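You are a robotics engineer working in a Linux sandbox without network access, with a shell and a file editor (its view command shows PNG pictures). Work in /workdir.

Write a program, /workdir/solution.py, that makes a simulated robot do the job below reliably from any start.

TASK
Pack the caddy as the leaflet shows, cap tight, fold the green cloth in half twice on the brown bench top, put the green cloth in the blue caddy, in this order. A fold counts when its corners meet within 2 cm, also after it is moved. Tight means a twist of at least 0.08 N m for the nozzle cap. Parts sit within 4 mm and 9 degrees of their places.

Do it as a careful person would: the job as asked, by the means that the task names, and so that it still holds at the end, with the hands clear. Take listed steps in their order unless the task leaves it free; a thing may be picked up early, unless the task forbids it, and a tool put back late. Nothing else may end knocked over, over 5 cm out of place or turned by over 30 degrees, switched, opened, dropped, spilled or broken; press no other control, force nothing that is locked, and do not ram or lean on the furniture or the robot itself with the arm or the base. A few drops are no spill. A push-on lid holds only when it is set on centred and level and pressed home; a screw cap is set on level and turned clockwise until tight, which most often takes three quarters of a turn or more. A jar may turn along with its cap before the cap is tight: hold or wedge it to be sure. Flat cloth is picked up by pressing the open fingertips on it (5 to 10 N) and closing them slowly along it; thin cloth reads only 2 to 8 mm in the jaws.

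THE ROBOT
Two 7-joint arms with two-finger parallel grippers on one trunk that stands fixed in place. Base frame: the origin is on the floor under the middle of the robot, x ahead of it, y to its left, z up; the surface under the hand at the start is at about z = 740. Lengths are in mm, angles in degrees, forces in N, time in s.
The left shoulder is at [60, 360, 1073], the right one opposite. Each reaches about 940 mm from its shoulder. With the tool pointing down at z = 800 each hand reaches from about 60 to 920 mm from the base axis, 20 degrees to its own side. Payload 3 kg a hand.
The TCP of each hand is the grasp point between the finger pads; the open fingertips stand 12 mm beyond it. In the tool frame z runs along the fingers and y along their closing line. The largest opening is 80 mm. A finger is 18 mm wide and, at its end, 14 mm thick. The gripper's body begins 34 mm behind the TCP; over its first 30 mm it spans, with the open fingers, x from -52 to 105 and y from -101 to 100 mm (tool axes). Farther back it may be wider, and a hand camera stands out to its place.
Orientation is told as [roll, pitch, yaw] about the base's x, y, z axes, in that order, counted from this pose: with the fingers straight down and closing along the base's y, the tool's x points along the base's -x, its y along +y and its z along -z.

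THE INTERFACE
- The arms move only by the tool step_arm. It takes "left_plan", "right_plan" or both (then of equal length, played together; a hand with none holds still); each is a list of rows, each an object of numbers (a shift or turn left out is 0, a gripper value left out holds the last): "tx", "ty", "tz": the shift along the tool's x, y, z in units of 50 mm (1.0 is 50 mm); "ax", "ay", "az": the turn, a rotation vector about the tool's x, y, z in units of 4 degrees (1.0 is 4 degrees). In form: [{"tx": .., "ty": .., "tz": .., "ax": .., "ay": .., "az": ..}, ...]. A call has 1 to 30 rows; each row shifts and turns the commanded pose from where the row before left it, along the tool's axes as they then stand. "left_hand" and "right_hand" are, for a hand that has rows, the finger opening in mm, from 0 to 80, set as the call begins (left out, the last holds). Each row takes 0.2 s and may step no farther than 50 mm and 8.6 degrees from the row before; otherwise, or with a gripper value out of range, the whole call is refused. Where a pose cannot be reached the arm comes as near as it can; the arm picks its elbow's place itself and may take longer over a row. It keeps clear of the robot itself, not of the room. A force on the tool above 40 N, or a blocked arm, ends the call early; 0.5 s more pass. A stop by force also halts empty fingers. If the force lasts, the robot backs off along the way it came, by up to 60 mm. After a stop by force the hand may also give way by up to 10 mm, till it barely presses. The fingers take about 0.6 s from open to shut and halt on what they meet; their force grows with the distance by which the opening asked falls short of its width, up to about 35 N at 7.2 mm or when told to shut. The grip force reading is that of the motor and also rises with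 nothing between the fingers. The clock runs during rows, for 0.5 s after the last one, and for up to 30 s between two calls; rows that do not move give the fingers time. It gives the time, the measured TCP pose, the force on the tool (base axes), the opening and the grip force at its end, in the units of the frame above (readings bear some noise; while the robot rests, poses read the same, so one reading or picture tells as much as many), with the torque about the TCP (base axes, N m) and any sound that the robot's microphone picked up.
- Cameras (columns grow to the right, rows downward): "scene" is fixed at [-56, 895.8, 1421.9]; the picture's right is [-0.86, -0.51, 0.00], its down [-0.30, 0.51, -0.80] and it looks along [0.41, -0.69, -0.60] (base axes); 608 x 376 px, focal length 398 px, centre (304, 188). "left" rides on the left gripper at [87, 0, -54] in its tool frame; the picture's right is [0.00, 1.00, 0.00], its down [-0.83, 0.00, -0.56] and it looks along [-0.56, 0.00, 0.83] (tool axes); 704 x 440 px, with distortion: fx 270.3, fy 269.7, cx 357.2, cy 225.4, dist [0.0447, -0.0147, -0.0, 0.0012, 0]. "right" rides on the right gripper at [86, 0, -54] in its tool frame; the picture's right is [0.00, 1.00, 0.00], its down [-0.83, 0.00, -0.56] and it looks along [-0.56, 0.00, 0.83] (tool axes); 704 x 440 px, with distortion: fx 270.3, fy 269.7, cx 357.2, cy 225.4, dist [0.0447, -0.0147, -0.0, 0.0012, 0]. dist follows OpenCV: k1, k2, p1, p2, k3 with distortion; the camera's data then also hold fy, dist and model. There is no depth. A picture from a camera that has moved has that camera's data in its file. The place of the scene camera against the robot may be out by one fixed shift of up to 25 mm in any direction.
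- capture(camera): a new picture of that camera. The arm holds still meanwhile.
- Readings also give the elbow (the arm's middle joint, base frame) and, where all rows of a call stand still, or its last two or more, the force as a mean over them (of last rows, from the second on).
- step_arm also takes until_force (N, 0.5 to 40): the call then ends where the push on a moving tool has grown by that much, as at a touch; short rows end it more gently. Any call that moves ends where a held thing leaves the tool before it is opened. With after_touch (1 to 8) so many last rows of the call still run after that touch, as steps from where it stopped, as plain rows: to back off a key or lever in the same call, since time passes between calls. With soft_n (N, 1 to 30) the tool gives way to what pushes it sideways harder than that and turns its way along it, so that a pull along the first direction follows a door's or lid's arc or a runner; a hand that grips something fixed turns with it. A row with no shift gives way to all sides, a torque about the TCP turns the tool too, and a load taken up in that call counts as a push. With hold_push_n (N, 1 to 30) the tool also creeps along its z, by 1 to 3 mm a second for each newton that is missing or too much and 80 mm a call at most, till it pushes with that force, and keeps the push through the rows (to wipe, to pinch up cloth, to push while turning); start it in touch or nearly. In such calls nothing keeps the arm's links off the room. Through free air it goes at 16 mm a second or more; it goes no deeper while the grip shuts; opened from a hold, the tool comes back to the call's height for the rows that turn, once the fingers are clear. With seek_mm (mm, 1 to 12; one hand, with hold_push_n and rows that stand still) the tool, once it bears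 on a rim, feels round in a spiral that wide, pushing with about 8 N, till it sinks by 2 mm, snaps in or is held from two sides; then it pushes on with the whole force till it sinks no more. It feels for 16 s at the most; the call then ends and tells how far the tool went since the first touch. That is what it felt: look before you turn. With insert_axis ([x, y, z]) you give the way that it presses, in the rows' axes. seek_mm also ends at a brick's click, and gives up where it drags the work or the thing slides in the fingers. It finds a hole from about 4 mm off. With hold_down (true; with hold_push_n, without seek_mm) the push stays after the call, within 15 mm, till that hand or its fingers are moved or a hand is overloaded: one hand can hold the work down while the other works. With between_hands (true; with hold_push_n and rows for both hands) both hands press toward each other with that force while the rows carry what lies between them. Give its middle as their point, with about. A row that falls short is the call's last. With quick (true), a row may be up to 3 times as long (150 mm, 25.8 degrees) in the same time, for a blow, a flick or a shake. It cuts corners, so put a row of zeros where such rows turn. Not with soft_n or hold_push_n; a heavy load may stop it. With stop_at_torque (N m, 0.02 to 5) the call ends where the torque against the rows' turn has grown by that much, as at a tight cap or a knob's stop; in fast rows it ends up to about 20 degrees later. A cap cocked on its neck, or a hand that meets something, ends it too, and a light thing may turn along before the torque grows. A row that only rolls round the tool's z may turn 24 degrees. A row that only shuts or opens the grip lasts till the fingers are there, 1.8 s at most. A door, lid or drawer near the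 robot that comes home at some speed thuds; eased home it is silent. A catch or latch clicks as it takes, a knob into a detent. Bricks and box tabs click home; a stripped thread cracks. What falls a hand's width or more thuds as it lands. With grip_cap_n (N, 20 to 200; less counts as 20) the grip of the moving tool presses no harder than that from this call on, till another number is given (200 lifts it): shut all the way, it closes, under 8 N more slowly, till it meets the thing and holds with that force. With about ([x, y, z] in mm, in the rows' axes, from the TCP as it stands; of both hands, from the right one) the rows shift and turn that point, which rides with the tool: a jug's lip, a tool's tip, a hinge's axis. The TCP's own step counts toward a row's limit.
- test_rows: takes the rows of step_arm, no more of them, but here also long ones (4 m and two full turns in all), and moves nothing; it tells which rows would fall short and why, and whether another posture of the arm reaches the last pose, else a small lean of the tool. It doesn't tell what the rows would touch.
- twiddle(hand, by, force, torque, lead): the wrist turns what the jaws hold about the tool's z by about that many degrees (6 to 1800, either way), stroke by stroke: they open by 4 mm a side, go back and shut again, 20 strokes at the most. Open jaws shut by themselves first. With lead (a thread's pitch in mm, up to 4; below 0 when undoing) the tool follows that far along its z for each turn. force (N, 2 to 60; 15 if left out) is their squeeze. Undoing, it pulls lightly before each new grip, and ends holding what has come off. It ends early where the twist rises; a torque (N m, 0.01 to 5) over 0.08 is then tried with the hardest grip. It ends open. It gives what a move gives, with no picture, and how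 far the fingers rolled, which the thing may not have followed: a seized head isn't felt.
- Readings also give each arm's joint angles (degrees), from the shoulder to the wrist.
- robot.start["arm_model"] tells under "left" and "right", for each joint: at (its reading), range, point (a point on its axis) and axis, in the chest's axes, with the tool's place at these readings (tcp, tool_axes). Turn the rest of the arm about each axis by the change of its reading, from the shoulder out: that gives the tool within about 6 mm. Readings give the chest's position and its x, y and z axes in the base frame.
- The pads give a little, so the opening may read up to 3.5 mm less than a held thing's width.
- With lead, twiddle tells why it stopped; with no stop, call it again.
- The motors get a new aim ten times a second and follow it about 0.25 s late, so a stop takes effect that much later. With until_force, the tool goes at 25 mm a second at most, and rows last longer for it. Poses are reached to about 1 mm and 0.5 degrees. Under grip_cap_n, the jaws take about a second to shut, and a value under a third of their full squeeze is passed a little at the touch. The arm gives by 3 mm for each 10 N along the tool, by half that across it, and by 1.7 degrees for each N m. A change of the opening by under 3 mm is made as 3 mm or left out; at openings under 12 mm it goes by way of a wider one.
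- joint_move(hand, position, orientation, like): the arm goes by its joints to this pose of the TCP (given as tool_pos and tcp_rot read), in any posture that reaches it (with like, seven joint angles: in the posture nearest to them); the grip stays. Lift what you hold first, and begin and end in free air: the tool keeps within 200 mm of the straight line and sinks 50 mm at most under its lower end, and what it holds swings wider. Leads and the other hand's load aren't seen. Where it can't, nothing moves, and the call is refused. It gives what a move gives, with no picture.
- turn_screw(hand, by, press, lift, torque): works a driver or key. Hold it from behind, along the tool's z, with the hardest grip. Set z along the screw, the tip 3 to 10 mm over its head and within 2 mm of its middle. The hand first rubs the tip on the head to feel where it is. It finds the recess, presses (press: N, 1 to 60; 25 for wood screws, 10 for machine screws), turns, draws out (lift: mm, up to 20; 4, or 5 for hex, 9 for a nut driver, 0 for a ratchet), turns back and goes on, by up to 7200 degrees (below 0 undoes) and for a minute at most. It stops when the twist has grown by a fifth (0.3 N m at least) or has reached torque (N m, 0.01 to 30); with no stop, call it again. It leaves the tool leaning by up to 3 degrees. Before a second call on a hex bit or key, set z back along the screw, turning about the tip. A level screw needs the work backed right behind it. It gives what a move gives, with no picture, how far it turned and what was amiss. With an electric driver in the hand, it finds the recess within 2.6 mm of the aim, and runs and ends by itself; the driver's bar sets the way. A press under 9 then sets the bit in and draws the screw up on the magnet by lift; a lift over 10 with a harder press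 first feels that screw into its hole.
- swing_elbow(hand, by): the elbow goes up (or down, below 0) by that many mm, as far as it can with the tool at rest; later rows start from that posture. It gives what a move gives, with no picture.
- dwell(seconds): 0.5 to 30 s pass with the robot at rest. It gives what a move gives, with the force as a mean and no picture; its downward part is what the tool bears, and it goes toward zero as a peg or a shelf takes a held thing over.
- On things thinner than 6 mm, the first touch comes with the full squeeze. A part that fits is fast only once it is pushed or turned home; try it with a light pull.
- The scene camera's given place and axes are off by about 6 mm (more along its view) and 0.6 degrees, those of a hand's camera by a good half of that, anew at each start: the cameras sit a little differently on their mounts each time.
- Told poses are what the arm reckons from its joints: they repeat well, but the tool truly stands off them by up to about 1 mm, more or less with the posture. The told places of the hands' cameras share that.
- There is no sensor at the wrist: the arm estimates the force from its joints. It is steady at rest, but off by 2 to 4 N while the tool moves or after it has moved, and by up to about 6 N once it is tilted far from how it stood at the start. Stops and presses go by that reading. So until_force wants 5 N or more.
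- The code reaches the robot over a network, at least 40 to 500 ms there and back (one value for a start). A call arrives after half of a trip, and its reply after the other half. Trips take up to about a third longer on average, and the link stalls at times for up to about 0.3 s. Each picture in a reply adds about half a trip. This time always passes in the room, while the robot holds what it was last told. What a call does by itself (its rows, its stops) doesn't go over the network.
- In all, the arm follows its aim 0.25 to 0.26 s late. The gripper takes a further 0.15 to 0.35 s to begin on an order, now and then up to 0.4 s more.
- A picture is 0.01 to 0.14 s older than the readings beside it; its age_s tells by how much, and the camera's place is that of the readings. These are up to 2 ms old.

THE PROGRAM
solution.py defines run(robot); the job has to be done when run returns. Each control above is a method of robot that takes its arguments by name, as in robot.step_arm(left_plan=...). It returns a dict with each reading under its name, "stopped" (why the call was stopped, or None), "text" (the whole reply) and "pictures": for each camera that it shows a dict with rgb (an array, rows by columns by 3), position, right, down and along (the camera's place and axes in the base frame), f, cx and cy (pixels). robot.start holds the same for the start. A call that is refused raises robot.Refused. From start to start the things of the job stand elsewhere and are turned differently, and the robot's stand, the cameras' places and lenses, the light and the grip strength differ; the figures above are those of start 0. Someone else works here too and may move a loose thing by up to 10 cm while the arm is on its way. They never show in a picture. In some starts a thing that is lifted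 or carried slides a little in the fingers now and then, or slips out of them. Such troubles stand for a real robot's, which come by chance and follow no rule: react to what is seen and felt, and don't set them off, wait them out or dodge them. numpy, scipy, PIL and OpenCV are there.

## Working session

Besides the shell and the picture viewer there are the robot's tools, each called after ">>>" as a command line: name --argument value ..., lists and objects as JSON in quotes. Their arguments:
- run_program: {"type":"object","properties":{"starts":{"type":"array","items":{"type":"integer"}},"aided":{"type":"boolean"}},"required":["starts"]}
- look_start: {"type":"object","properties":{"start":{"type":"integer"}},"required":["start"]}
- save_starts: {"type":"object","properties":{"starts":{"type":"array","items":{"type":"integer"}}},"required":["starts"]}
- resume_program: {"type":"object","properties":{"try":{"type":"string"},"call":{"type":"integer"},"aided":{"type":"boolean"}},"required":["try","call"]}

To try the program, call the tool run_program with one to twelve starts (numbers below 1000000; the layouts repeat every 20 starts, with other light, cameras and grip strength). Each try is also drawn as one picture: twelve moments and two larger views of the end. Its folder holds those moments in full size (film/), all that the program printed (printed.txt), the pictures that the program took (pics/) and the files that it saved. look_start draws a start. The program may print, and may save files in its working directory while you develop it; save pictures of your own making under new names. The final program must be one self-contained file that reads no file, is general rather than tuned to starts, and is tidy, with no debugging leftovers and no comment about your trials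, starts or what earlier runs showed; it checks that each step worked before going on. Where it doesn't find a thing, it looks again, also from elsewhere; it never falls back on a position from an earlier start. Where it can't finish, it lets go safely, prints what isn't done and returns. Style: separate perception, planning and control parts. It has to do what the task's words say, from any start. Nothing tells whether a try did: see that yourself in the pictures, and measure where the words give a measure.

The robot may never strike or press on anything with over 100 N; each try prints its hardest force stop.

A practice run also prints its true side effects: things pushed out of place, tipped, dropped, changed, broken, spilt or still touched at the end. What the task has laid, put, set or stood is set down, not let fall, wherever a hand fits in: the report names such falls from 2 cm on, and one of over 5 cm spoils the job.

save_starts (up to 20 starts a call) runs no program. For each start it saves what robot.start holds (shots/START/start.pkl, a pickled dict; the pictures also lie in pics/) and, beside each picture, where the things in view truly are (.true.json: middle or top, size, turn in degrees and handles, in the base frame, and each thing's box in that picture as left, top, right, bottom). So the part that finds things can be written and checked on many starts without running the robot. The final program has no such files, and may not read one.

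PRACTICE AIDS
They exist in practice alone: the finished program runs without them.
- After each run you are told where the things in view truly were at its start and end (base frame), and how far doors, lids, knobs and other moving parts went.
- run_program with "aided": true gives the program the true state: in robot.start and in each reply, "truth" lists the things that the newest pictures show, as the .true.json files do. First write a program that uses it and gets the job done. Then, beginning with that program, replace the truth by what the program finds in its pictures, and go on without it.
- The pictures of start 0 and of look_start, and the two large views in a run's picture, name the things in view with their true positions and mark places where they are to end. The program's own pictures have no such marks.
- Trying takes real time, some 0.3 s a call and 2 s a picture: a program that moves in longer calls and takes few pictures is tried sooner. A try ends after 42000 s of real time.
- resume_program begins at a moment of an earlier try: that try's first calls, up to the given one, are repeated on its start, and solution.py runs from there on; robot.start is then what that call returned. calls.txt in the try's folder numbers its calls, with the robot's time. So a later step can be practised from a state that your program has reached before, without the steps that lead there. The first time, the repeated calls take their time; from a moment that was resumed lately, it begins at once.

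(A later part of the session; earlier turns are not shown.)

```bash
cd /workdir; cat src/g_folding.py src/z_run.py
```

```text
# ======================================================================================
# The job: the cloth
# ======================================================================================

CALIBRATION = (((-60, 200, 330), -60, (0, 30, 0)), ((100, 130, 330), -90, (30, 30, 0)))
KNOWN_POSE = (0.3, 0.3, 0.3, 0.02, 0.02, 0.05)
LANDING = {"right": vec(37, 6, 0), "left": vec(27, 6, 0)}  # a released hem falls forward and to the left by so much
HEM_REACH = 30  # so far beyond the edge reaches a drooping hem once the fingers have lifted it
WEAKEST_CLAMP = {"right": 0.55, "left": 1.05}  # what four layers read more than two, at the least

Stage = namedtuple("Stage", "end lengths overhang plan presses nudges")
FOLDING = Stage(-1, (403, 407), 28, ClothPlanner.second_fold, [(abs(x + 30) / 8, Pose(X * x)) for x in (-30, -70, 10)],
                [(abs(x + 100) / 4, Pose(X * x)) for x in (-100, -70, -30)])
PACKET_PRESSES = [(abs(x) / 3 + abs(y) / 6, Pose((x, y, 0), turn(UP, 90))) for x in (0, -20) for y in (0, 30, -30)]
STOWING = Stage(1, (208, 201), 33, ClothPlanner.stowing, PACKET_PRESSES, PACKET_PRESSES)


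class Folder:
    """Folds the cloth in half twice on the bench, and lays it in the caddy.

    The first fold is made by the middle line. Folded cloth cannot be pinched from above: it is slid
    a little over the bench's edge, and both hands clamp it there.
    """

    def __init__(self, body, scene):
        self.body, self.scene, self.bench = body, scene, None
        self.centre, self.ahead, self.folds, self.carried = None, X, 0, False
        self.edge_places, self.shunned, self.shoves, self.farther, self.two_layers = {}, [], 0, 0, 2.6

    def planner(self):
        states = {hand: (self.body.joints(hand), self.body.aim[hand]) for hand in HANDS}
        return ClothPlanner(self.body.arms, states, self.scene, self.bench)

    def prepare(self):
        """Finds how the left camera sits, and the bench's edges."""
        body, scene, caddy = self.body, self.scene, self.scene.poses["caddy"]
        body.park("right")
        body.grip(["left"], 80, rest=0)
        views = [body.look_from("left", caddy.p + eye, yaw, caddy.p + target) for eye, yaw, target in CALIBRATION]
        mount, seen, quality = calibrate(views, caddy, scene.bodies("caddy", "leaflet"), KNOWN_POSE)
        if quality < 0.45:
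            self.find_caddy()
            raise Trouble("the caddy is not where it was")
        body.mounts["left"] = mount
        spot = caddy.p + (-20, 440, 0)
        self.bench = TopView([body.look_from("left", spot + UP * 450, -90, spot)], BENCH).bench(seen)
        self.centre = flat(caddy.p) + (70, 390, 0)

    def find_caddy(self):
        """Looks whether the caddy still stands where it did, and follows it if not."""
        body, scene = self.body, self.scene
        spot = scene.poses["caddy"] @ COMPARTMENT
        view = body.look_from("right", spot + (-60, 0, 380), 0, spot)
        body.park("right")
        seen, quality = scene.refit("caddy", view)
        if quality < 0.5:
            seen, quality = find_caddy(view)
        if quality < 0.5:
            raise Trouble("the caddy is not to be seen")
        scene.shift_caddy(seen)

    def find_cloth(self):
        """Looks from above, and from elsewhere till the whole cloth is in the picture."""
        hand, other = HANDS if self.carried else reversed(HANDS)
        self.body.park(other)
        height, spot = (470, 400, 330)[self.folds], self.centre + UP * BENCH - X * 60 * (self.folds > 0)
        for yaw, rise in ((0 if self.carried else -90, 0), (-90, 60), (0, 60), (-45, 100)):
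            view = self.body.look_from(hand, spot - direction(yaw) * 35 + UP * min(height + rise, 520), yaw, spot)
            top = TopView([view], BENCH + 2 + self.folds)
            with contextlib.suppress(Trouble):
                outline, cut = top.cloth_outline(self.bench)
                cloth = Cloth(top, outline, self.ahead, self.bench)
                spot = cloth.centre + UP * BENCH
                if cut.sum() < 12:
                    self.centre, self.ahead = cloth.centre, cloth.ahead
                    return cloth
        raise Trouble("the cloth is not to be seen as a whole")

    def confirm(self, cloth, hand, place, slack=4):
        """Just before the hand meets the cloth at a place: it must lie as it did. Folded, it stands up more."""
        top = TopView([self.body.look(hand)], BENCH + 2 + self.folds)
        if not top.agrees(cloth.top, place, slack * (1 + self.folds), self.bench):
            raise Trouble("the cloth is not where it was")

    def begin(self, duets, what):
        """Takes both hands to the start of the best duet that the arms enter, and gives its ways."""
        for k, duet in enumerate(duets[:6]):
            try:
                for hand in reversed(HANDS):
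                    self.body.enter(hand, duet.routes[hand] if k == 0 else duet.routes[hand]._replace(by_rows=False))
                return {hand: route.way for hand, route in duet.routes.items()}
            except Trouble:
                self.body.park("right")
        raise Trouble(f"the arms find no way to {what}")

    def play(self, ways, first, last=None, **options):
        self.body.move({hand: way[first:last] for hand, way in ways.items()}, **options)

    def touch_down(self, hand):
        if not self.body.go(hand, self.body.aim[hand].at_height(BENCH + 6), length=1.5, until_force=5):
            raise Trouble("the fingers did not meet the bench")

    def empty_hands(self):
        return [hand for hand in HANDS if self.body.opening(hand) < 1]

    def check_hold(self):
        if self.empty_hands():
            raise Slipped("the cloth is not in both hands")

    def shove(self, cloth, swing, goal, presses):
        """Presses the open fingers on the cloth and slides it."""
        body, shoves = self.body, self.planner().shoves(cloth, swing, goal, presses)
        self.shoves += 1
        if not shoves:
            raise Trouble("the arms find no way to slide the cloth")
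        hand = shoves[0].hand
        shoves = [shove for shove in shoves if shove.hand == hand]
        body.park("left" if hand == "right" else "right")
        shove = shoves[body.enter_any(hand, [shove.route for shove in shoves])]
        way = shove.route.way
        body.go(hand, way[1], opening=78, length=35)
        self.confirm(cloth, hand, way[2].p)
        body.go(hand, way[2], length=25)
        self.touch_down(hand)
        press = body.aim[hand]
        self.centre, self.ahead = shove.after.p, shove.after.R[:, 0]
        body.go(hand, press, press, *(pose.at_height(press.p[2]) for pose in way[3:-1]), length=14, hold_push_n=6)
        body.withdraw(hand, aloft(body.aim[hand]))

    def fold_sheet(self, cloth):
        body, duets = self.body, self.planner().first_fold(cloth)
        if (not duets or duets[0].cost > 70) and self.shoves < 2:
            goal = vec(max(self.bench.near + 235, 480), self.scene.poses["caddy"].p[1] + 355, 0)
            toward = turn(UP, heading(goal - cloth.centre) - heading(cloth.ahead))
            return self.shove(cloth, 0, goal, [(abs(x - 60) / 8, Pose(R=toward) @ Pose(X * x)) for x in (60, 0, 110)])
        ways = self.begin(duets, "fold the cloth")
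        self.play(ways, 1, 2, opening=50, length=35)
        self.confirm(cloth, "left", ways["left"][2].p)
        body.settle(HANDS)
        self.play(ways, 2, 3, length=25)
        hands = HANDS
        for _ in range(3):
            for hand in hands:
                self.touch_down(hand)
            body.grip(hands, 0, rest=3, hold_push_n=8)
            hands = self.empty_hands()
            if not hands:
                break
            body.move({hand: [body.aim[hand] + UP * 12] for hand in hands})
            body.grip(hands, 60, rest=1)
        else:
            raise Trouble("the fingers did not pinch the cloth")
        self.play(ways, 3, 5, length=30, rest=2)
        self.check_hold()
        self.play(ways, 5, 9, length=20)
        body.grip(HANDS, 60, rest=1)
        self.play(ways, 9)
        self.ahead, self.centre = X, flat(sum(way[8].p for way in ways.values()) / 2) - Y * STRIP[1] / 2

    def untried(self, ends, distance):
        return all(abs(np.mean(ends) - y) > distance for y in self.shunned)

    def clamp_overhang(self, cloth, stage):
        """Clamps an end of the cloth with both hands and gives their ways; or, if it isn't ready, slides it there."""
        planner, end = self.planner(), stage.end
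        if cloth.overhang > 12:
            cloth.unroll(end, stage.lengths)
        right, left = (cloth.corners[end, -end * SIDE[hand]] for hand in HANDS)
        x = self.bench.near - stage.overhang - self.farther
        misses, slack = x - vec(right[0], left[0]), 1 + np.clip(self.shoves - 1, 0, 3) / 4
        if abs(misses.mean()) < 4 * slack and np.abs(misses).max() < 7 * slack:
            duets = stage.plan(planner, [(right[1], left[1])]) if self.untried((right[1], left[1]), 8) else []
            if duets and (duets[0].cost < self.edge_places.get(end, duets[0]).cost + 15 or self.shoves > 2):
                return self.clamp(cloth, duets)
        if end not in self.edge_places:
            duets = stage.plan(planner, [ends for ends in planner.edge_places() if self.untried(ends, 18)], roughly=True)
            if not duets:
                raise Trouble("the arms find no place to take the cloth at the edge")
            self.edge_places[end] = duets[0]
        swing = wrap(heading(X * -end) - heading(cloth.ahead))
        goal = vec(x, np.mean(self.edge_places[end].label), 0) + turn(UP, swing) @ (cloth.centre - cloth.middle_of(end))
        self.shove(cloth, swing, goal, stage.presses if norm(goal - cloth.centre) > 40 else stage.nudges)

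    def clamp(self, cloth, duets):
        body, ways = self.body, self.begin(duets, "take the cloth at the edge")
        self.play(ways, 1, 2, opening=80, length=30)
        self.confirm(cloth, "right", ways["right"][3].p + X * 100, slack=11)
        try:
            body.settle(HANDS)
            self.play(ways, 2, 3, length=16)
            self.play(ways, 3, 4, length=20)
            body.grip(HANDS, 0, rest=3)
            self.check_layers()
        except Trouble as trouble:
            if not isinstance(trouble, Slipped):
                self.shunned.append(np.mean(duets[0].label))
                self.edge_places.clear()
            body.grip(HANDS, 80)
            body.move({hand: [way[2].at_height(body.aim[hand].p[2]), way[1]] for hand, way in ways.items()}, length=20)
            self.shoves = 1
            raise
        return ways

    def check_layers(self):
        thin = [hand for hand in HANDS if self.body.opening(hand) < self.two_layers + WEAKEST_CLAMP[hand]]
        if self.empty_hands() or (thin and self.folds == 2 and self.farther < 10):
            self.farther = min(self.farther + 6, 12)
            raise Slipped("the fingers did not close on all layers of the cloth's end")

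    def far_corners(self):
        """The strip's far corners, seen from the hands that hold its other end above it."""
        body = self.body
        fingers = [(finger_shape(round(body.opening(hand))), body.pose(hand)) for hand in HANDS]
        views = [body.look(hand).among([other]) for hand, other in zip(HANDS, reversed(fingers))]
        outline, cut = TopView(views, BENCH + 3).cloth_outline(self.bench)
        outline = outline[~cut & (outline[:, 0] > max(pose.p[0] for _, pose in fingers) + 15)]
        if len(outline) < 100:
            raise Trouble("the cloth's far end is not to be seen")
        return {hand: corner(outline, X, Y * SIDE[hand]) for hand in HANDS}

    def fold_strip(self, cloth):
        body, ways = self.body, self.clamp_overhang(cloth, FOLDING)
        if not ways:
            return
        self.two_layers = np.clip(np.mean([body.opening(hand) for hand in HANDS]), 2.3, 2.7)
        hems = {hand: way[3].p[0] - self.bench.near + HEM_REACH for hand, way in ways.items()}
        inset, span = np.diff([cloth.corners[-1, -1][1]] + [ways[hand][9].p[1] for hand in HANDS])
        self.play(ways, 4, 9, length=22)
        self.check_hold()
        landing, onward = {hand: way[9] for hand, way in ways.items()}, X
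        with contextlib.suppress(Trouble):
            far = self.far_corners()
            if norm(flat(far["right"] - landing["right"].p)) < 120:
                onward = direction(np.clip(heading(far["left"] - far["right"]) - 90, -8, 8))
                frame = Pose(far["right"], turn(UP, heading(onward)))
                landing = {hand: (frame @ Pose(vec(-hems[hand], inset + span * (hand == "left"), 0) - LANDING[hand], pose.R))
                           .at_height(pose.p[2]) for hand, pose in landing.items()}
        body.move({hand: [tipped(pose + (UP * 16 - onward * 12), onward, -8), pose] for hand, pose in landing.items()},
                  length=15, rest=1)
        body.grip(HANDS, FOLD_OPENING, rest=1)
        body.move({hand: wipe_off(body.aim[hand], onward) for hand in HANDS}, length=15)
        self.ahead, self.centre = onward, flat(sum(pose.p for pose in landing.values()) / 2) - onward * 50

    def stow(self, cloth):
        if not self.shoves:
            self.find_caddy()
        body, ways = self.body, self.clamp_overhang(cloth, STOWING)
        if not ways:
            return
        self.play(ways, 4, 9, length=24, rest=2)
        self.check_hold()
        self.play(ways, 9, 13, length=20, rest=1)
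        body.grip(HANDS, STOW_OPENING, rest=1)
        self.centre, self.carried = flat(self.scene.poses["caddy"] @ COMPARTMENT), True
        self.play(ways, 13, length=15)

    def stowed(self):
        cloth = self.find_cloth()
        places = self.scene.poses["caddy"].inverse() @ list(cloth.corners.values()) - COMPARTMENT
        return cloth.measures(PACKET) and (np.abs(places[:, :2]) < (140, 127)).all()

    def step(self):
        """Looks how the cloth lies, and does the next thing that is needed."""
        if not self.bench:
            self.prepare()
        cloth = self.find_cloth()
        folds = [k for k, size in enumerate((SHEET, STRIP, PACKET)) if cloth.measures(size)]
        if not folds:
            raise Trouble("the cloth does not lie flat")
        if folds[0] != self.folds:
            self.folds, self.shunned, self.shoves, self.farther = folds[0], [], 0, 0
        (self.fold_sheet, self.fold_strip, self.stow)[self.folds](cloth)

    def recover(self):
        """Lets go of the cloth just above the bench, and takes the hands into free air."""
        body = self.body
        holding = [hand for hand in HANDS if 1 < body.opening(hand) < 8 and body.aim[hand].p[2] > BENCH + 70]
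        with contextlib.suppress(Trouble):
            if holding:
                body.move({hand: [body.aim[hand].at_height(BENCH + 70)] for hand in holding}, length=5, until_force=8)
        body.grip(HANDS, 60)
        for hand in HANDS:
            body.withdraw(hand, aloft(body.aim[hand]))

    def run(self):
        """True once the cloth shows folded twice in the caddy."""
        troubles = 0
        for _ in range(25):
            try:
                if self.carried:
                    return self.stowed()
                self.step()
            except Trouble as trouble:
                print("Cloth:", trouble)
                troubles += 1
                with contextlib.suppress(Trouble):
                    self.recover()
                if troubles > 6:
                    break
        return False


def run(robot):
    body, scene = Body(robot), Scene()
    packer, folder = Packer(body, scene), Folder(body, scene)
    if not packer.run():
        print("Not done: packing the caddy (" + ", ".join(packer.undone()) + "), folding the cloth, stowing it.")
    elif not folder.run():
        print("Not done:", "folding the cloth, stowing it." if folder.folds < 2 else "stowing the cloth.")
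    else:
        print("Done.")
    for hand in HANDS:
        with contextlib.suppress(Trouble):
            body.park(hand)
```

```bash
cd /workdir; cat src/f_packing.py src/e_control.py
```

```text
# ======================================================================================
# The job: packing
# ======================================================================================

HAND = "right"
TIGHT = 0.14
OVERVIEWS = ((500, -150), (400, -50), (620, -250), (550, 50), (450, -350))
SURVEY = (((-110, -170, 320), 0, (-50, -170, 20)), ((-20, 20, 320), -45, (60, -120, 20)),
          ((170, -170, 330), 90, (170, -170, 20)), ((20, -380, 300), 80, (50, -200, 20)))
SECOND_SURVEY = (((-80, 120, 340), 0, (0, 120, 0)), ((150, 60, 340), 45, (200, 100, 0)),
                 ((-60, -330, 320), 0, (30, -330, 0)), ((200, -330, 330), 90, (230, -280, 0)))
SPOTS = ((0, 0), (55, 0), (-55, 0), (0, 45), (0, -45))
CORNER_SPOTS = ((85, 70), (-85, 70), (0, 75), (85, 0), (-85, 0))
SOCKET_DEPTH = INSERT_TOP - FLOOR
PECKS = [(0, 0)] + sorted(itertools.product(np.arange(-4, 5) * 1.6, (0, 1.4, -1.4)), key=lambda p: np.hypot(p[0], 3 * p[1]))


class Packer:
    """Puts the parts into the caddy in the leaflet's order, and screws the cap tight."""

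    def __init__(self, body, scene):
        self.body, self.scene = body, scene
        self.held, self.tight, self.failed = None, False, []

    def undone(self):
        return [name for name in PARTS if not self.scene.seated(name) or (name == "cap" and not self.tight)]

    def overview(self):
        for x, y in OVERVIEWS:
            view = self.body.look_from(HAND, vec(x, y, 1230), 0, vec(x - 70, y, BENCH))
            caddy, quality = find_caddy(view)
            if quality > 0.6:
                return view, caddy
        raise Trouble("the caddy is not to be seen")

    def survey(self):
        """Looks at the caddy and the bench beside it from several sides, and finds what stands there."""
        body, scene = self.body, self.scene
        body.grip([HAND], 80, rest=0)
        view, caddy = self.overview()
        views = [view]
        for stations in (SURVEY, SECOND_SURVEY):
            views += [body.look_from(HAND, caddy.p + eye, yaw, caddy.p + target) for eye, yaw, target in stations]
            mount, seen, quality = calibrate(views, caddy, scene.bodies("caddy", "leaflet"))
            if quality < 0.45:
                raise Trouble("the caddy is not where it was")
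            body.mounts[HAND] = mount
            scene.shift_caddy(seen)
            finder = Finder(scene, [view.mounted(body.mounts[HAND]) for view in views])
            finder.fixture("rack")
            missing = [name for name in ("leaflet", *PARTS)
                       if not (finder.part if name in PARTS else finder.fixture)(name)]
            if not missing:
                scene.clutter = finder.clutter()
                self.tight &= scene.seated("cap")
                return
        raise Trouble(f"the {missing[0]} is not to be seen")

    def planner(self, name, *without):
        body, obstacles = self.body, Obstacles(self.scene.clouds(name, *without), self.scene.poses["caddy"])
        return PartPlanner(body.arms[HAND], body.joints(HAND), body.aim[HAND], obstacles, PARTS[name], self.failed)

    def spots(self, offsets):
        return [self.scene.poses["caddy"] @ (COMPARTMENT + (x, y, 0)) for x, y in offsets]

    def sight(self, name, frame):
        """The part's frame as the hand's camera sees it now; it must be about where it was."""
        scene, part = self.scene, PARTS[name]
        scene.poses[name], view = frame, self.body.look(HAND)
        seen, quality = best_fit(scene.refit(name, view, reaches=reaches) for reaches in ((4, 3, 2), (10, 6, 3, 2)))
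        if quality < 0.5:
            others = [scene.refit(name, view, shift, (8, 5, 3, 2)) for shift in grid((-10, 11), (-10, 11), 5)]
            seen, quality = best_fit([(seen, quality)] + [(pose, merit - 0.1) for pose, merit in others])
        if quality < 0.35 or norm(seen @ part.middle - frame @ part.middle) > 12:
            raise Trouble(f"the {name} is not where it was")
        scene.poses[name] = seen
        return seen

    def take(self, name, transfers):
        """Picks the part up by the best transfer that the arm enters, and gives that transfer."""
        body = self.body
        if not transfers:
            raise Trouble(f"the hand finds no way to take the {name}")
        transfer = transfers[body.enter_any(HAND, [transfer.route for transfer in transfers])]
        grasp, pick = transfer.grasp, transfer.pick
        body.go(HAND, *way_in(pick.tool)[:2], opening=pick.opening, length=30)
        frame = self.sight(name, pick.frame)
        self.failed.append(pick.tool)
        touched = body.go(HAND, (frame @ grasp.pose).back(35), length=6, until_force=12)
        if not touched:
            frame = self.sight(name, frame)
            tool = body.exactly(HAND, frame @ grasp.pose)
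            touched = body.go(HAND, tool.back(28), tool, length=6, until_force=12)
        if touched:
            raise Trouble(f"the hand met something on its way to the {name}")
        body.grip([HAND], 0, rest=3)
        if not grasp.width - 6 < body.opening(HAND) < grasp.width + 3:
            body.grip([HAND], pick.opening)
            raise Trouble(f"the fingers did not close on the {name}")
        del self.scene.poses[name]
        self.held = name, pick._replace(frame=frame), grasp
        body.go(HAND, tool + UP * 30, length=8)
        body.go(HAND, aloft(tool, load_of(PARTS[name], grasp)), length=25)
        self.failed.pop()
        return transfer

    def watch_grasp(self, earlier):
        """Sees how the held part sits in the fingers; gives the picture and the grasp."""
        view, (name, origin, grasp) = self.body.look(HAND), self.held
        if self.body.opening(HAND) < grasp.width / 2:
            raise Slipped(f"the {name} has left the fingers")
        grasp = refine_grasp(view, PARTS[name], grasp, earlier)
        self.held = name, origin, grasp
        return view.among([(PARTS[name].shape, view.tool @ grasp.pose.inverse())]), grasp

    def bring(self, place):
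        """Carries the held part over a place; gives a picture from there and the grasp."""
        start, (name, _, grasp) = self.body.aim[HAND], self.held
        self.body.go(HAND, aloft(place.tool, load_of(PARTS[name], grasp)) + UP * 10, length=35)
        return self.watch_grasp(start)

    def follow_caddy(self, view):
        """Sights the caddy, if enough of it is in the picture; it must be about where it was."""
        if match_edges(view.among(self.scene.bodies("caddy")), CADDY, self.scene.poses["caddy"], 2).weights.sum() > 120:
            seen, quality = self.scene.refit("caddy", view)
            if quality < 0.45:
                raise Trouble("the caddy is not where it was")
            self.scene.shift_caddy(seen)

    def let_go(self, name, frame, opening):
        """Leaves the part in this frame and takes the hand away; gives a picture taken on the way."""
        body = self.body
        body.grip([HAND], opening)
        self.held, self.scene.poses[name], tool = None, frame, body.aim[HAND]
        if name == "cap" and self.cap_on_neck():
            # The ribbed cap can cling to a pad; rocking the open hand sheds it.
            body.go(HAND, tool @ Pose(R=turn(Y, 28 if tool.R[2, 0] < 0.25 else -28)), tool, angle=5)
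        out = way_out(tool)
        body.go(HAND, out[0], length=12)
        view = body.look(HAND)
        body.withdraw(HAND, *out[1:])
        return view

    def set_down(self, place, in_caddy=False):
        view, grasp = self.bring(place)
        if in_caddy:
            self.follow_caddy(view)
        tool = place.frame @ grasp.pose
        self.body.go(HAND, tool + UP * 30, length=25)
        self.body.go(HAND, tool + UP * 5, length=4, until_force=6)
        self.body.go(HAND, tool + UP * -1, length=1.5, until_force=6)
        self.let_go(self.held[0], place.frame, place.opening)

    def set_aside(self, name, transfers):
        self.set_down(self.take(name, transfers).place, in_caddy=True)

    def aim_at(self, name, place, height):
        """Holds the part at this height over its seat, and gives its frame and the tool's pose at the seat."""
        twin = self.scene.seat(name).inverse() @ place.frame
        view, grasp = self.bring(place)
        self.follow_caddy(view)
        self.body.go(HAND, self.scene.seat(name) @ twin @ grasp.pose + UP * height, length=25)
        view, grasp = self.watch_grasp(view.tool)
        self.follow_caddy(view)
        return self.scene.seat(name) @ twin, self.scene.seat(name) @ twin @ grasp.pose

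    def push_in(self, tool, depth):
        """Lowers the held part into a hole of this depth; where it meets the rim, it feels for the hole."""
        body = self.body
        body.go(HAND, body.exactly(HAND, tool + UP * (depth + 5)), length=8)
        centre, closing = body.exactly(HAND, tool), tool.R[:, 1]
        for k, (across, along) in enumerate(PECKS):
            aim = centre + np.cross(closing, UP) * across + closing * along
            if k:
                body.go(HAND, body.aim[HAND].at_height(aim.p[2] + depth + 4), aim + UP * (depth + 4), length=6)
            touched = body.go(HAND, aim + UP * (depth + 3), aim + UP * (depth - 8), length=1.5, until_force=6)
            if touched and k == 0:
                body.call("step_arm", [HAND], **{HAND + "_plan": [{}] * 3}, hold_push_n=8, seek_mm=4,
                          insert_axis=(tool.R.T @ -UP).tolist())
                aim = body.aim[HAND].at_height(aim.p[2])
            if body.pose(HAND).p[2] - tool.p[2] < depth - 6:
                if body.pose(HAND).p[2] - tool.p[2] > 1.5:
                    body.go(HAND, aim + UP * 0.3, length=2.5, until_force=8)
                if body.pose(HAND).p[2] - tool.p[2] < depth - 10:
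                    return
        raise Trouble(f"the {self.held[0]} does not go in")

    def insert(self, name, transfers):
        place = self.take(name, transfers).place
        frame, tool = self.aim_at(name, place, SOCKET_DEPTH + 26)
        self.push_in(tool, SOCKET_DEPTH)
        self.check_seat(name, self.let_go(name, frame, place.opening))

    def check_seat(self, name, view):
        if self.scene.refit(name, view, spread=(1, 1, 0.7, 1, 1, 2))[1] < 0.4:
            raise Trouble(f"the {name} does not show in its seat")

    def cap_on_neck(self):
        return norm(self.scene.poses["cap"].p - self.scene.seat("cap").p) < CAP_LOOSE + 4

    def set_on(self, name, transfers):
        """Sets the cap on the bottle's neck."""
        body, place, neck = self.body, self.take(name, transfers).place, BOTTLE.height - CAP_SEAT
        frame, tool = self.aim_at(name, place, neck + 15)
        body.go(HAND, body.exactly(HAND, tool + UP * (neck + 4)), length=6)
        if not body.go(HAND, body.exactly(HAND, tool + UP * -2), length=1.2, until_force=5):
            raise Trouble("the cap did not meet the bottle")
        self.check_seat(name, self.let_go(name, frame + UP * CAP_LOOSE, place.opening))

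    def tighten(self):
        """Takes the cap from above, and turns it till it is tight and down on the neck."""
        body, scene = self.body, self.scene
        tool = Pose(scene.poses["cap"].p + UP * 15, tool_axes(0))
        body.reach(HAND, hub(tool))
        body.go(HAND, tool.back(STAND_OFF), opening=44, length=30)
        cap = self.sight("cap", scene.poses["cap"])
        tool = body.exactly(HAND, tool + flat(cap.p - tool.p))
        if body.go(HAND, tool.back(35), tool, length=6, until_force=12):
            raise Trouble("the hand met something on its way to the cap")
        body.call("twiddle", [HAND], hand=HAND, by=1040, force=15, torque=TIGHT, lead=3)
        self.tight = "rose to the torque" in body.reading["text"]
        self.check_seat("cap", self.let_go("cap", scene.seat("cap"), 46))

    def boxed_in(self, name, *without):
        planner, rest = self.planner(name, *without), self.scene.poses[name]
        return not planner.picks(rest) and not planner.makeshift_picks(rest)

    def bottle_would_bar_cap(self):
        scene, bottle = self.scene, self.scene.poses["bottle"]
        scene.poses["bottle"] = scene.seat("bottle")
        barred = self.boxed_in("cap")
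        scene.poses["bottle"] = bottle
        return barred

    def make_room(self, name):
        """Sets aside a loose part that stands in the way of the hand."""
        scene, loose = self.scene, [other for other in self.undone() if other != name]
        blockers = [other for other in loose if not self.boxed_in(name, other)]
        for pair in itertools.combinations(loose, 2):
            blockers = blockers or (() if self.boxed_in(name, *pair) else pair)
        for other in blockers:
            transfers = self.planner(other).aside(scene.poses[other], self.spots(CORNER_SPOTS), scene.seat(other))
            if transfers:
                return self.set_aside(other, transfers)
        raise Trouble(f"the hand finds no way to take the {name}")

    def step(self, name):
        """Does the next thing that is needed to get the part into its seat."""
        if name == "cap" and self.cap_on_neck():
            return self.tighten()
        early = name == "bottle" and self.bottle_would_bar_cap()
        name = "cap" if early else name
        if self.boxed_in(name):
            return self.make_room(name)
        planner, rest, goal = self.planner(name), self.scene.poses[name], self.scene.seat(name)
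        transfers = [] if early else planner.direct(rest, goal)
        if not transfers or transfers[0].cost > 30:
            others = planner.aside(rest, self.spots(SPOTS), goal)
            if others and (not transfers or others[0].cost + 15 < transfers[0].cost):
                return self.set_aside(name, others)
        (self.set_on if name == "cap" else self.insert)(name, transfers)

    def recover(self, trouble):
        """Puts back what is still held, and takes the hand into free air."""
        body = self.body
        if self.held and not isinstance(trouble, Slipped) and body.opening(HAND) > 2:
            with contextlib.suppress(Trouble):
                name, origin, grasp = self.held
                body.withdraw(HAND, aloft(body.aim[HAND], load_of(PARTS[name], grasp)))
                if self.scene.freedom(name, origin.frame) is SLOTTED:
                    tool = origin.frame @ self.bring(origin)[1].pose
                    body.go(HAND, tool + UP * 50, length=25)
                    self.push_in(tool, RACK_TOP - RACK_FLOOR)
                    self.let_go(name, origin.frame, origin.opening)
                else:
                    self.set_down(origin)
        if self.held:
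            self.held = None
            body.grip([HAND], min(body.opening(HAND) + 12, 80))
        if aloft(body.aim[HAND]).p[2] > body.aim[HAND].p[2]:
            body.withdraw(HAND, *way_out(body.aim[HAND]))

    def run(self):
        """True once a survey shows every part in its seat."""
        self.body.park("left")
        for _ in range(8):
            try:
                self.survey()
                if not self.undone():
                    return True
                for _ in range(14):
                    if self.undone():
                        self.step(self.undone()[0])
            except Trouble as trouble:
                print("Packing:", trouble)
                with contextlib.suppress(Trouble):
                    self.recover(trouble)
        return False

# ======================================================================================
# Control
# ======================================================================================


class Trouble(Exception):
    """A step went wrong; it may be tried again."""


class Slipped(Trouble):
    """The held thing has left the fingers."""


class OutOfReach(Trouble):
    """The arm came only near to a pose."""


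class Body:
    """The robot's arms and cameras, driven by poses."""

    def __init__(self, robot):
        self.robot, self.reading = robot, robot.start
        self.arms = {hand: Arm(robot.start, hand) for hand in HANDS}
        self.mounts = {hand: Pose() for hand in HANDS}
        self.aim = {hand: self.pose(hand) for hand in HANDS}

    def pose(self, hand):
        angles = Rotation.from_euler("xyz", self.reading[hand + "_tcp_rot"], degrees=True)
        return Pose(self.reading[hand + "_tool_pos"], angles.as_matrix() @ TOOL_DOWN)

    def joints(self, hand):
        return np.array(self.reading[hand + "_joint angles"], float)

    def opening(self, hand):
        return self.reading[hand + "_grip_width"]

    def look(self, hand):
        picture = self.robot.capture(camera=hand)["pictures"][hand]
        return View(picture, self.mounts[hand], self.pose(hand), self.opening(hand))

    def call(self, control, hands, **arguments):
        """Uses a control that leaves the hands wherever it ends."""
        try:
            self.reading = getattr(self.robot, control)(**arguments)
        except self.robot.Refused as refusal:
            raise Trouble(f"{control} was refused: {refusal}")
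        self.aim.update({hand: self.pose(hand) for hand in hands})

    def rows(self, ways, length, angle):
        """Equally many rows for each hand, through the poses of its way."""
        here, rows = {hand: self.aim[hand] for hand in ways}, {hand: [] for hand in ways}
        for poses in zip(*ways.values()):
            count = max(len(here[hand].steps_to(pose, length, angle)) for hand, pose in zip(ways, poses))
            for hand, pose in zip(ways, poses):
                stops = [here[hand].toward(pose, k / count) for k in range(count + 1)]
                for step in (a.inverse() @ b for a, b in zip(stops, stops[1:])):
                    numbers = [*step.p / 50, *rotation_vector(step.R) / 4]
                    rows[hand].append(dict(zip(("tx", "ty", "tz", "ax", "ay", "az"), map(float, numbers))))
                here[hand] = pose
        return rows

    def move(self, ways, length=45, angle=8, opening=None, rest=0, **options):
        """Leads the hands through their ways together. True if that ended early at the touch asked for."""
        rows = {hand: plan + [{}] * rest for hand, plan in self.rows(ways, length, angle).items()}
        if opening is not None:
            options.update({hand + "_hand": float(opening) for hand in ways})
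        for first in range(0, len(next(iter(rows.values()))), 30):
            self.call("step_arm", ways, **{hand + "_plan": rows[hand][first:first + 30] for hand in ways}, **options)
            stopped = self.reading["stopped"]
            if stopped and "left the tool" in stopped:
                raise Slipped("the held thing left the fingers")
            if stopped and "until_force" in options and ("as was asked" in stopped or "its limit" in stopped):
                return True
            if stopped:
                raise Trouble(stopped)
            if "out of reach" in self.reading["text"]:
                raise OutOfReach("a pose was out of reach")
        for hand, way in ways.items():
            if "hold_push_n" not in options and norm(self.aim[hand].p - way[-1].p) < 8:
                self.aim[hand] = way[-1]
        return False

    def go(self, hand, *poses, **options):
        return self.move({hand: poses}, **options)

    def exactly(self, hand, pose):
        """The aim under which the hand, which stands a little off its aim, comes to the pose."""
        now, aim = self.pose(hand), self.aim[hand]
        return Pose(pose.p + aim.p - now.p, aim.R @ now.R.T @ pose.R)

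    def settle(self, hands):
        """Takes the places of hands that rest in free air as their aims, from which long ways have let them drift."""
        self.aim.update({hand: Pose(self.pose(hand).p, self.aim[hand].R) for hand in hands})

    def grip(self, hands, opening, rest=2, **options):
        """Sets the fingers. A jolt as they meet a thing stops the call, so it is given once more."""
        try:
            self.move({hand: [self.aim[hand]] for hand in hands}, opening=opening, rest=rest, **options)
        except Trouble:
            self.move({hand: [self.aim[hand]] for hand in hands}, opening=opening, rest=rest, **options)

    def withdraw(self, hand, *poses):
        """Goes through the poses into free air, as far as the arm can."""
        for pose in poses:
            with contextlib.suppress(OutOfReach):
                self.go(hand, pose, length=30)

    def enter(self, hand, route):
        """Takes the hand from free air to the first pose of a route, in the route's posture."""
        first = route.way[0]
        if route.by_rows:
            try:
                self.go(hand, first)
            except OutOfReach:
                if norm(self.aim[hand].p - first.p) > 30:
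                    raise
            return
        self.withdraw(hand, hub(self.aim[hand]))
        angles = Rotation.from_matrix(first.R @ TOOL_DOWN).as_euler("xyz", degrees=True)
        self.call("joint_move", [hand], hand=hand, position=first.p.tolist(), orientation=angles.tolist(),
                  like=route.joints.tolist())

    def enter_any(self, hand, routes):
        """Enters the first of the routes that the robot takes, and gives its index."""
        for k, route in enumerate(routes[:6]):
            try:
                self.enter(hand, route if k == 0 else route._replace(by_rows=False))
                return k
            except Trouble:
                continue
        raise Trouble("the arm found no way there")

    def reach(self, hand, pose):
        """From free air to another pose in free air."""
        arm, state = self.arms[hand], (self.joints(hand), self.aim[hand])
        routes = arm.routes([[pose]], *state, by_rows_only=True)[0]
        if not routes or routes[0].cost > 3:
            routes = arm.routes([[hub(pose), pose]], *state)[0]
        if len(routes[self.enter_any(hand, routes)].way) > 1:
            self.go(hand, pose)

    def look_from(self, hand, eye, yaw, target):
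        self.reach(hand, viewpoint(self.arms[hand], eye, yaw, target))
        return self.look(hand)

    def park(self, hand):
        pose = Pose(PARKING[hand], tool_axes(0))
        if len(self.aim[hand].steps_to(pose, 20, 10)) > 1:
            self.reach(hand, pose)
```

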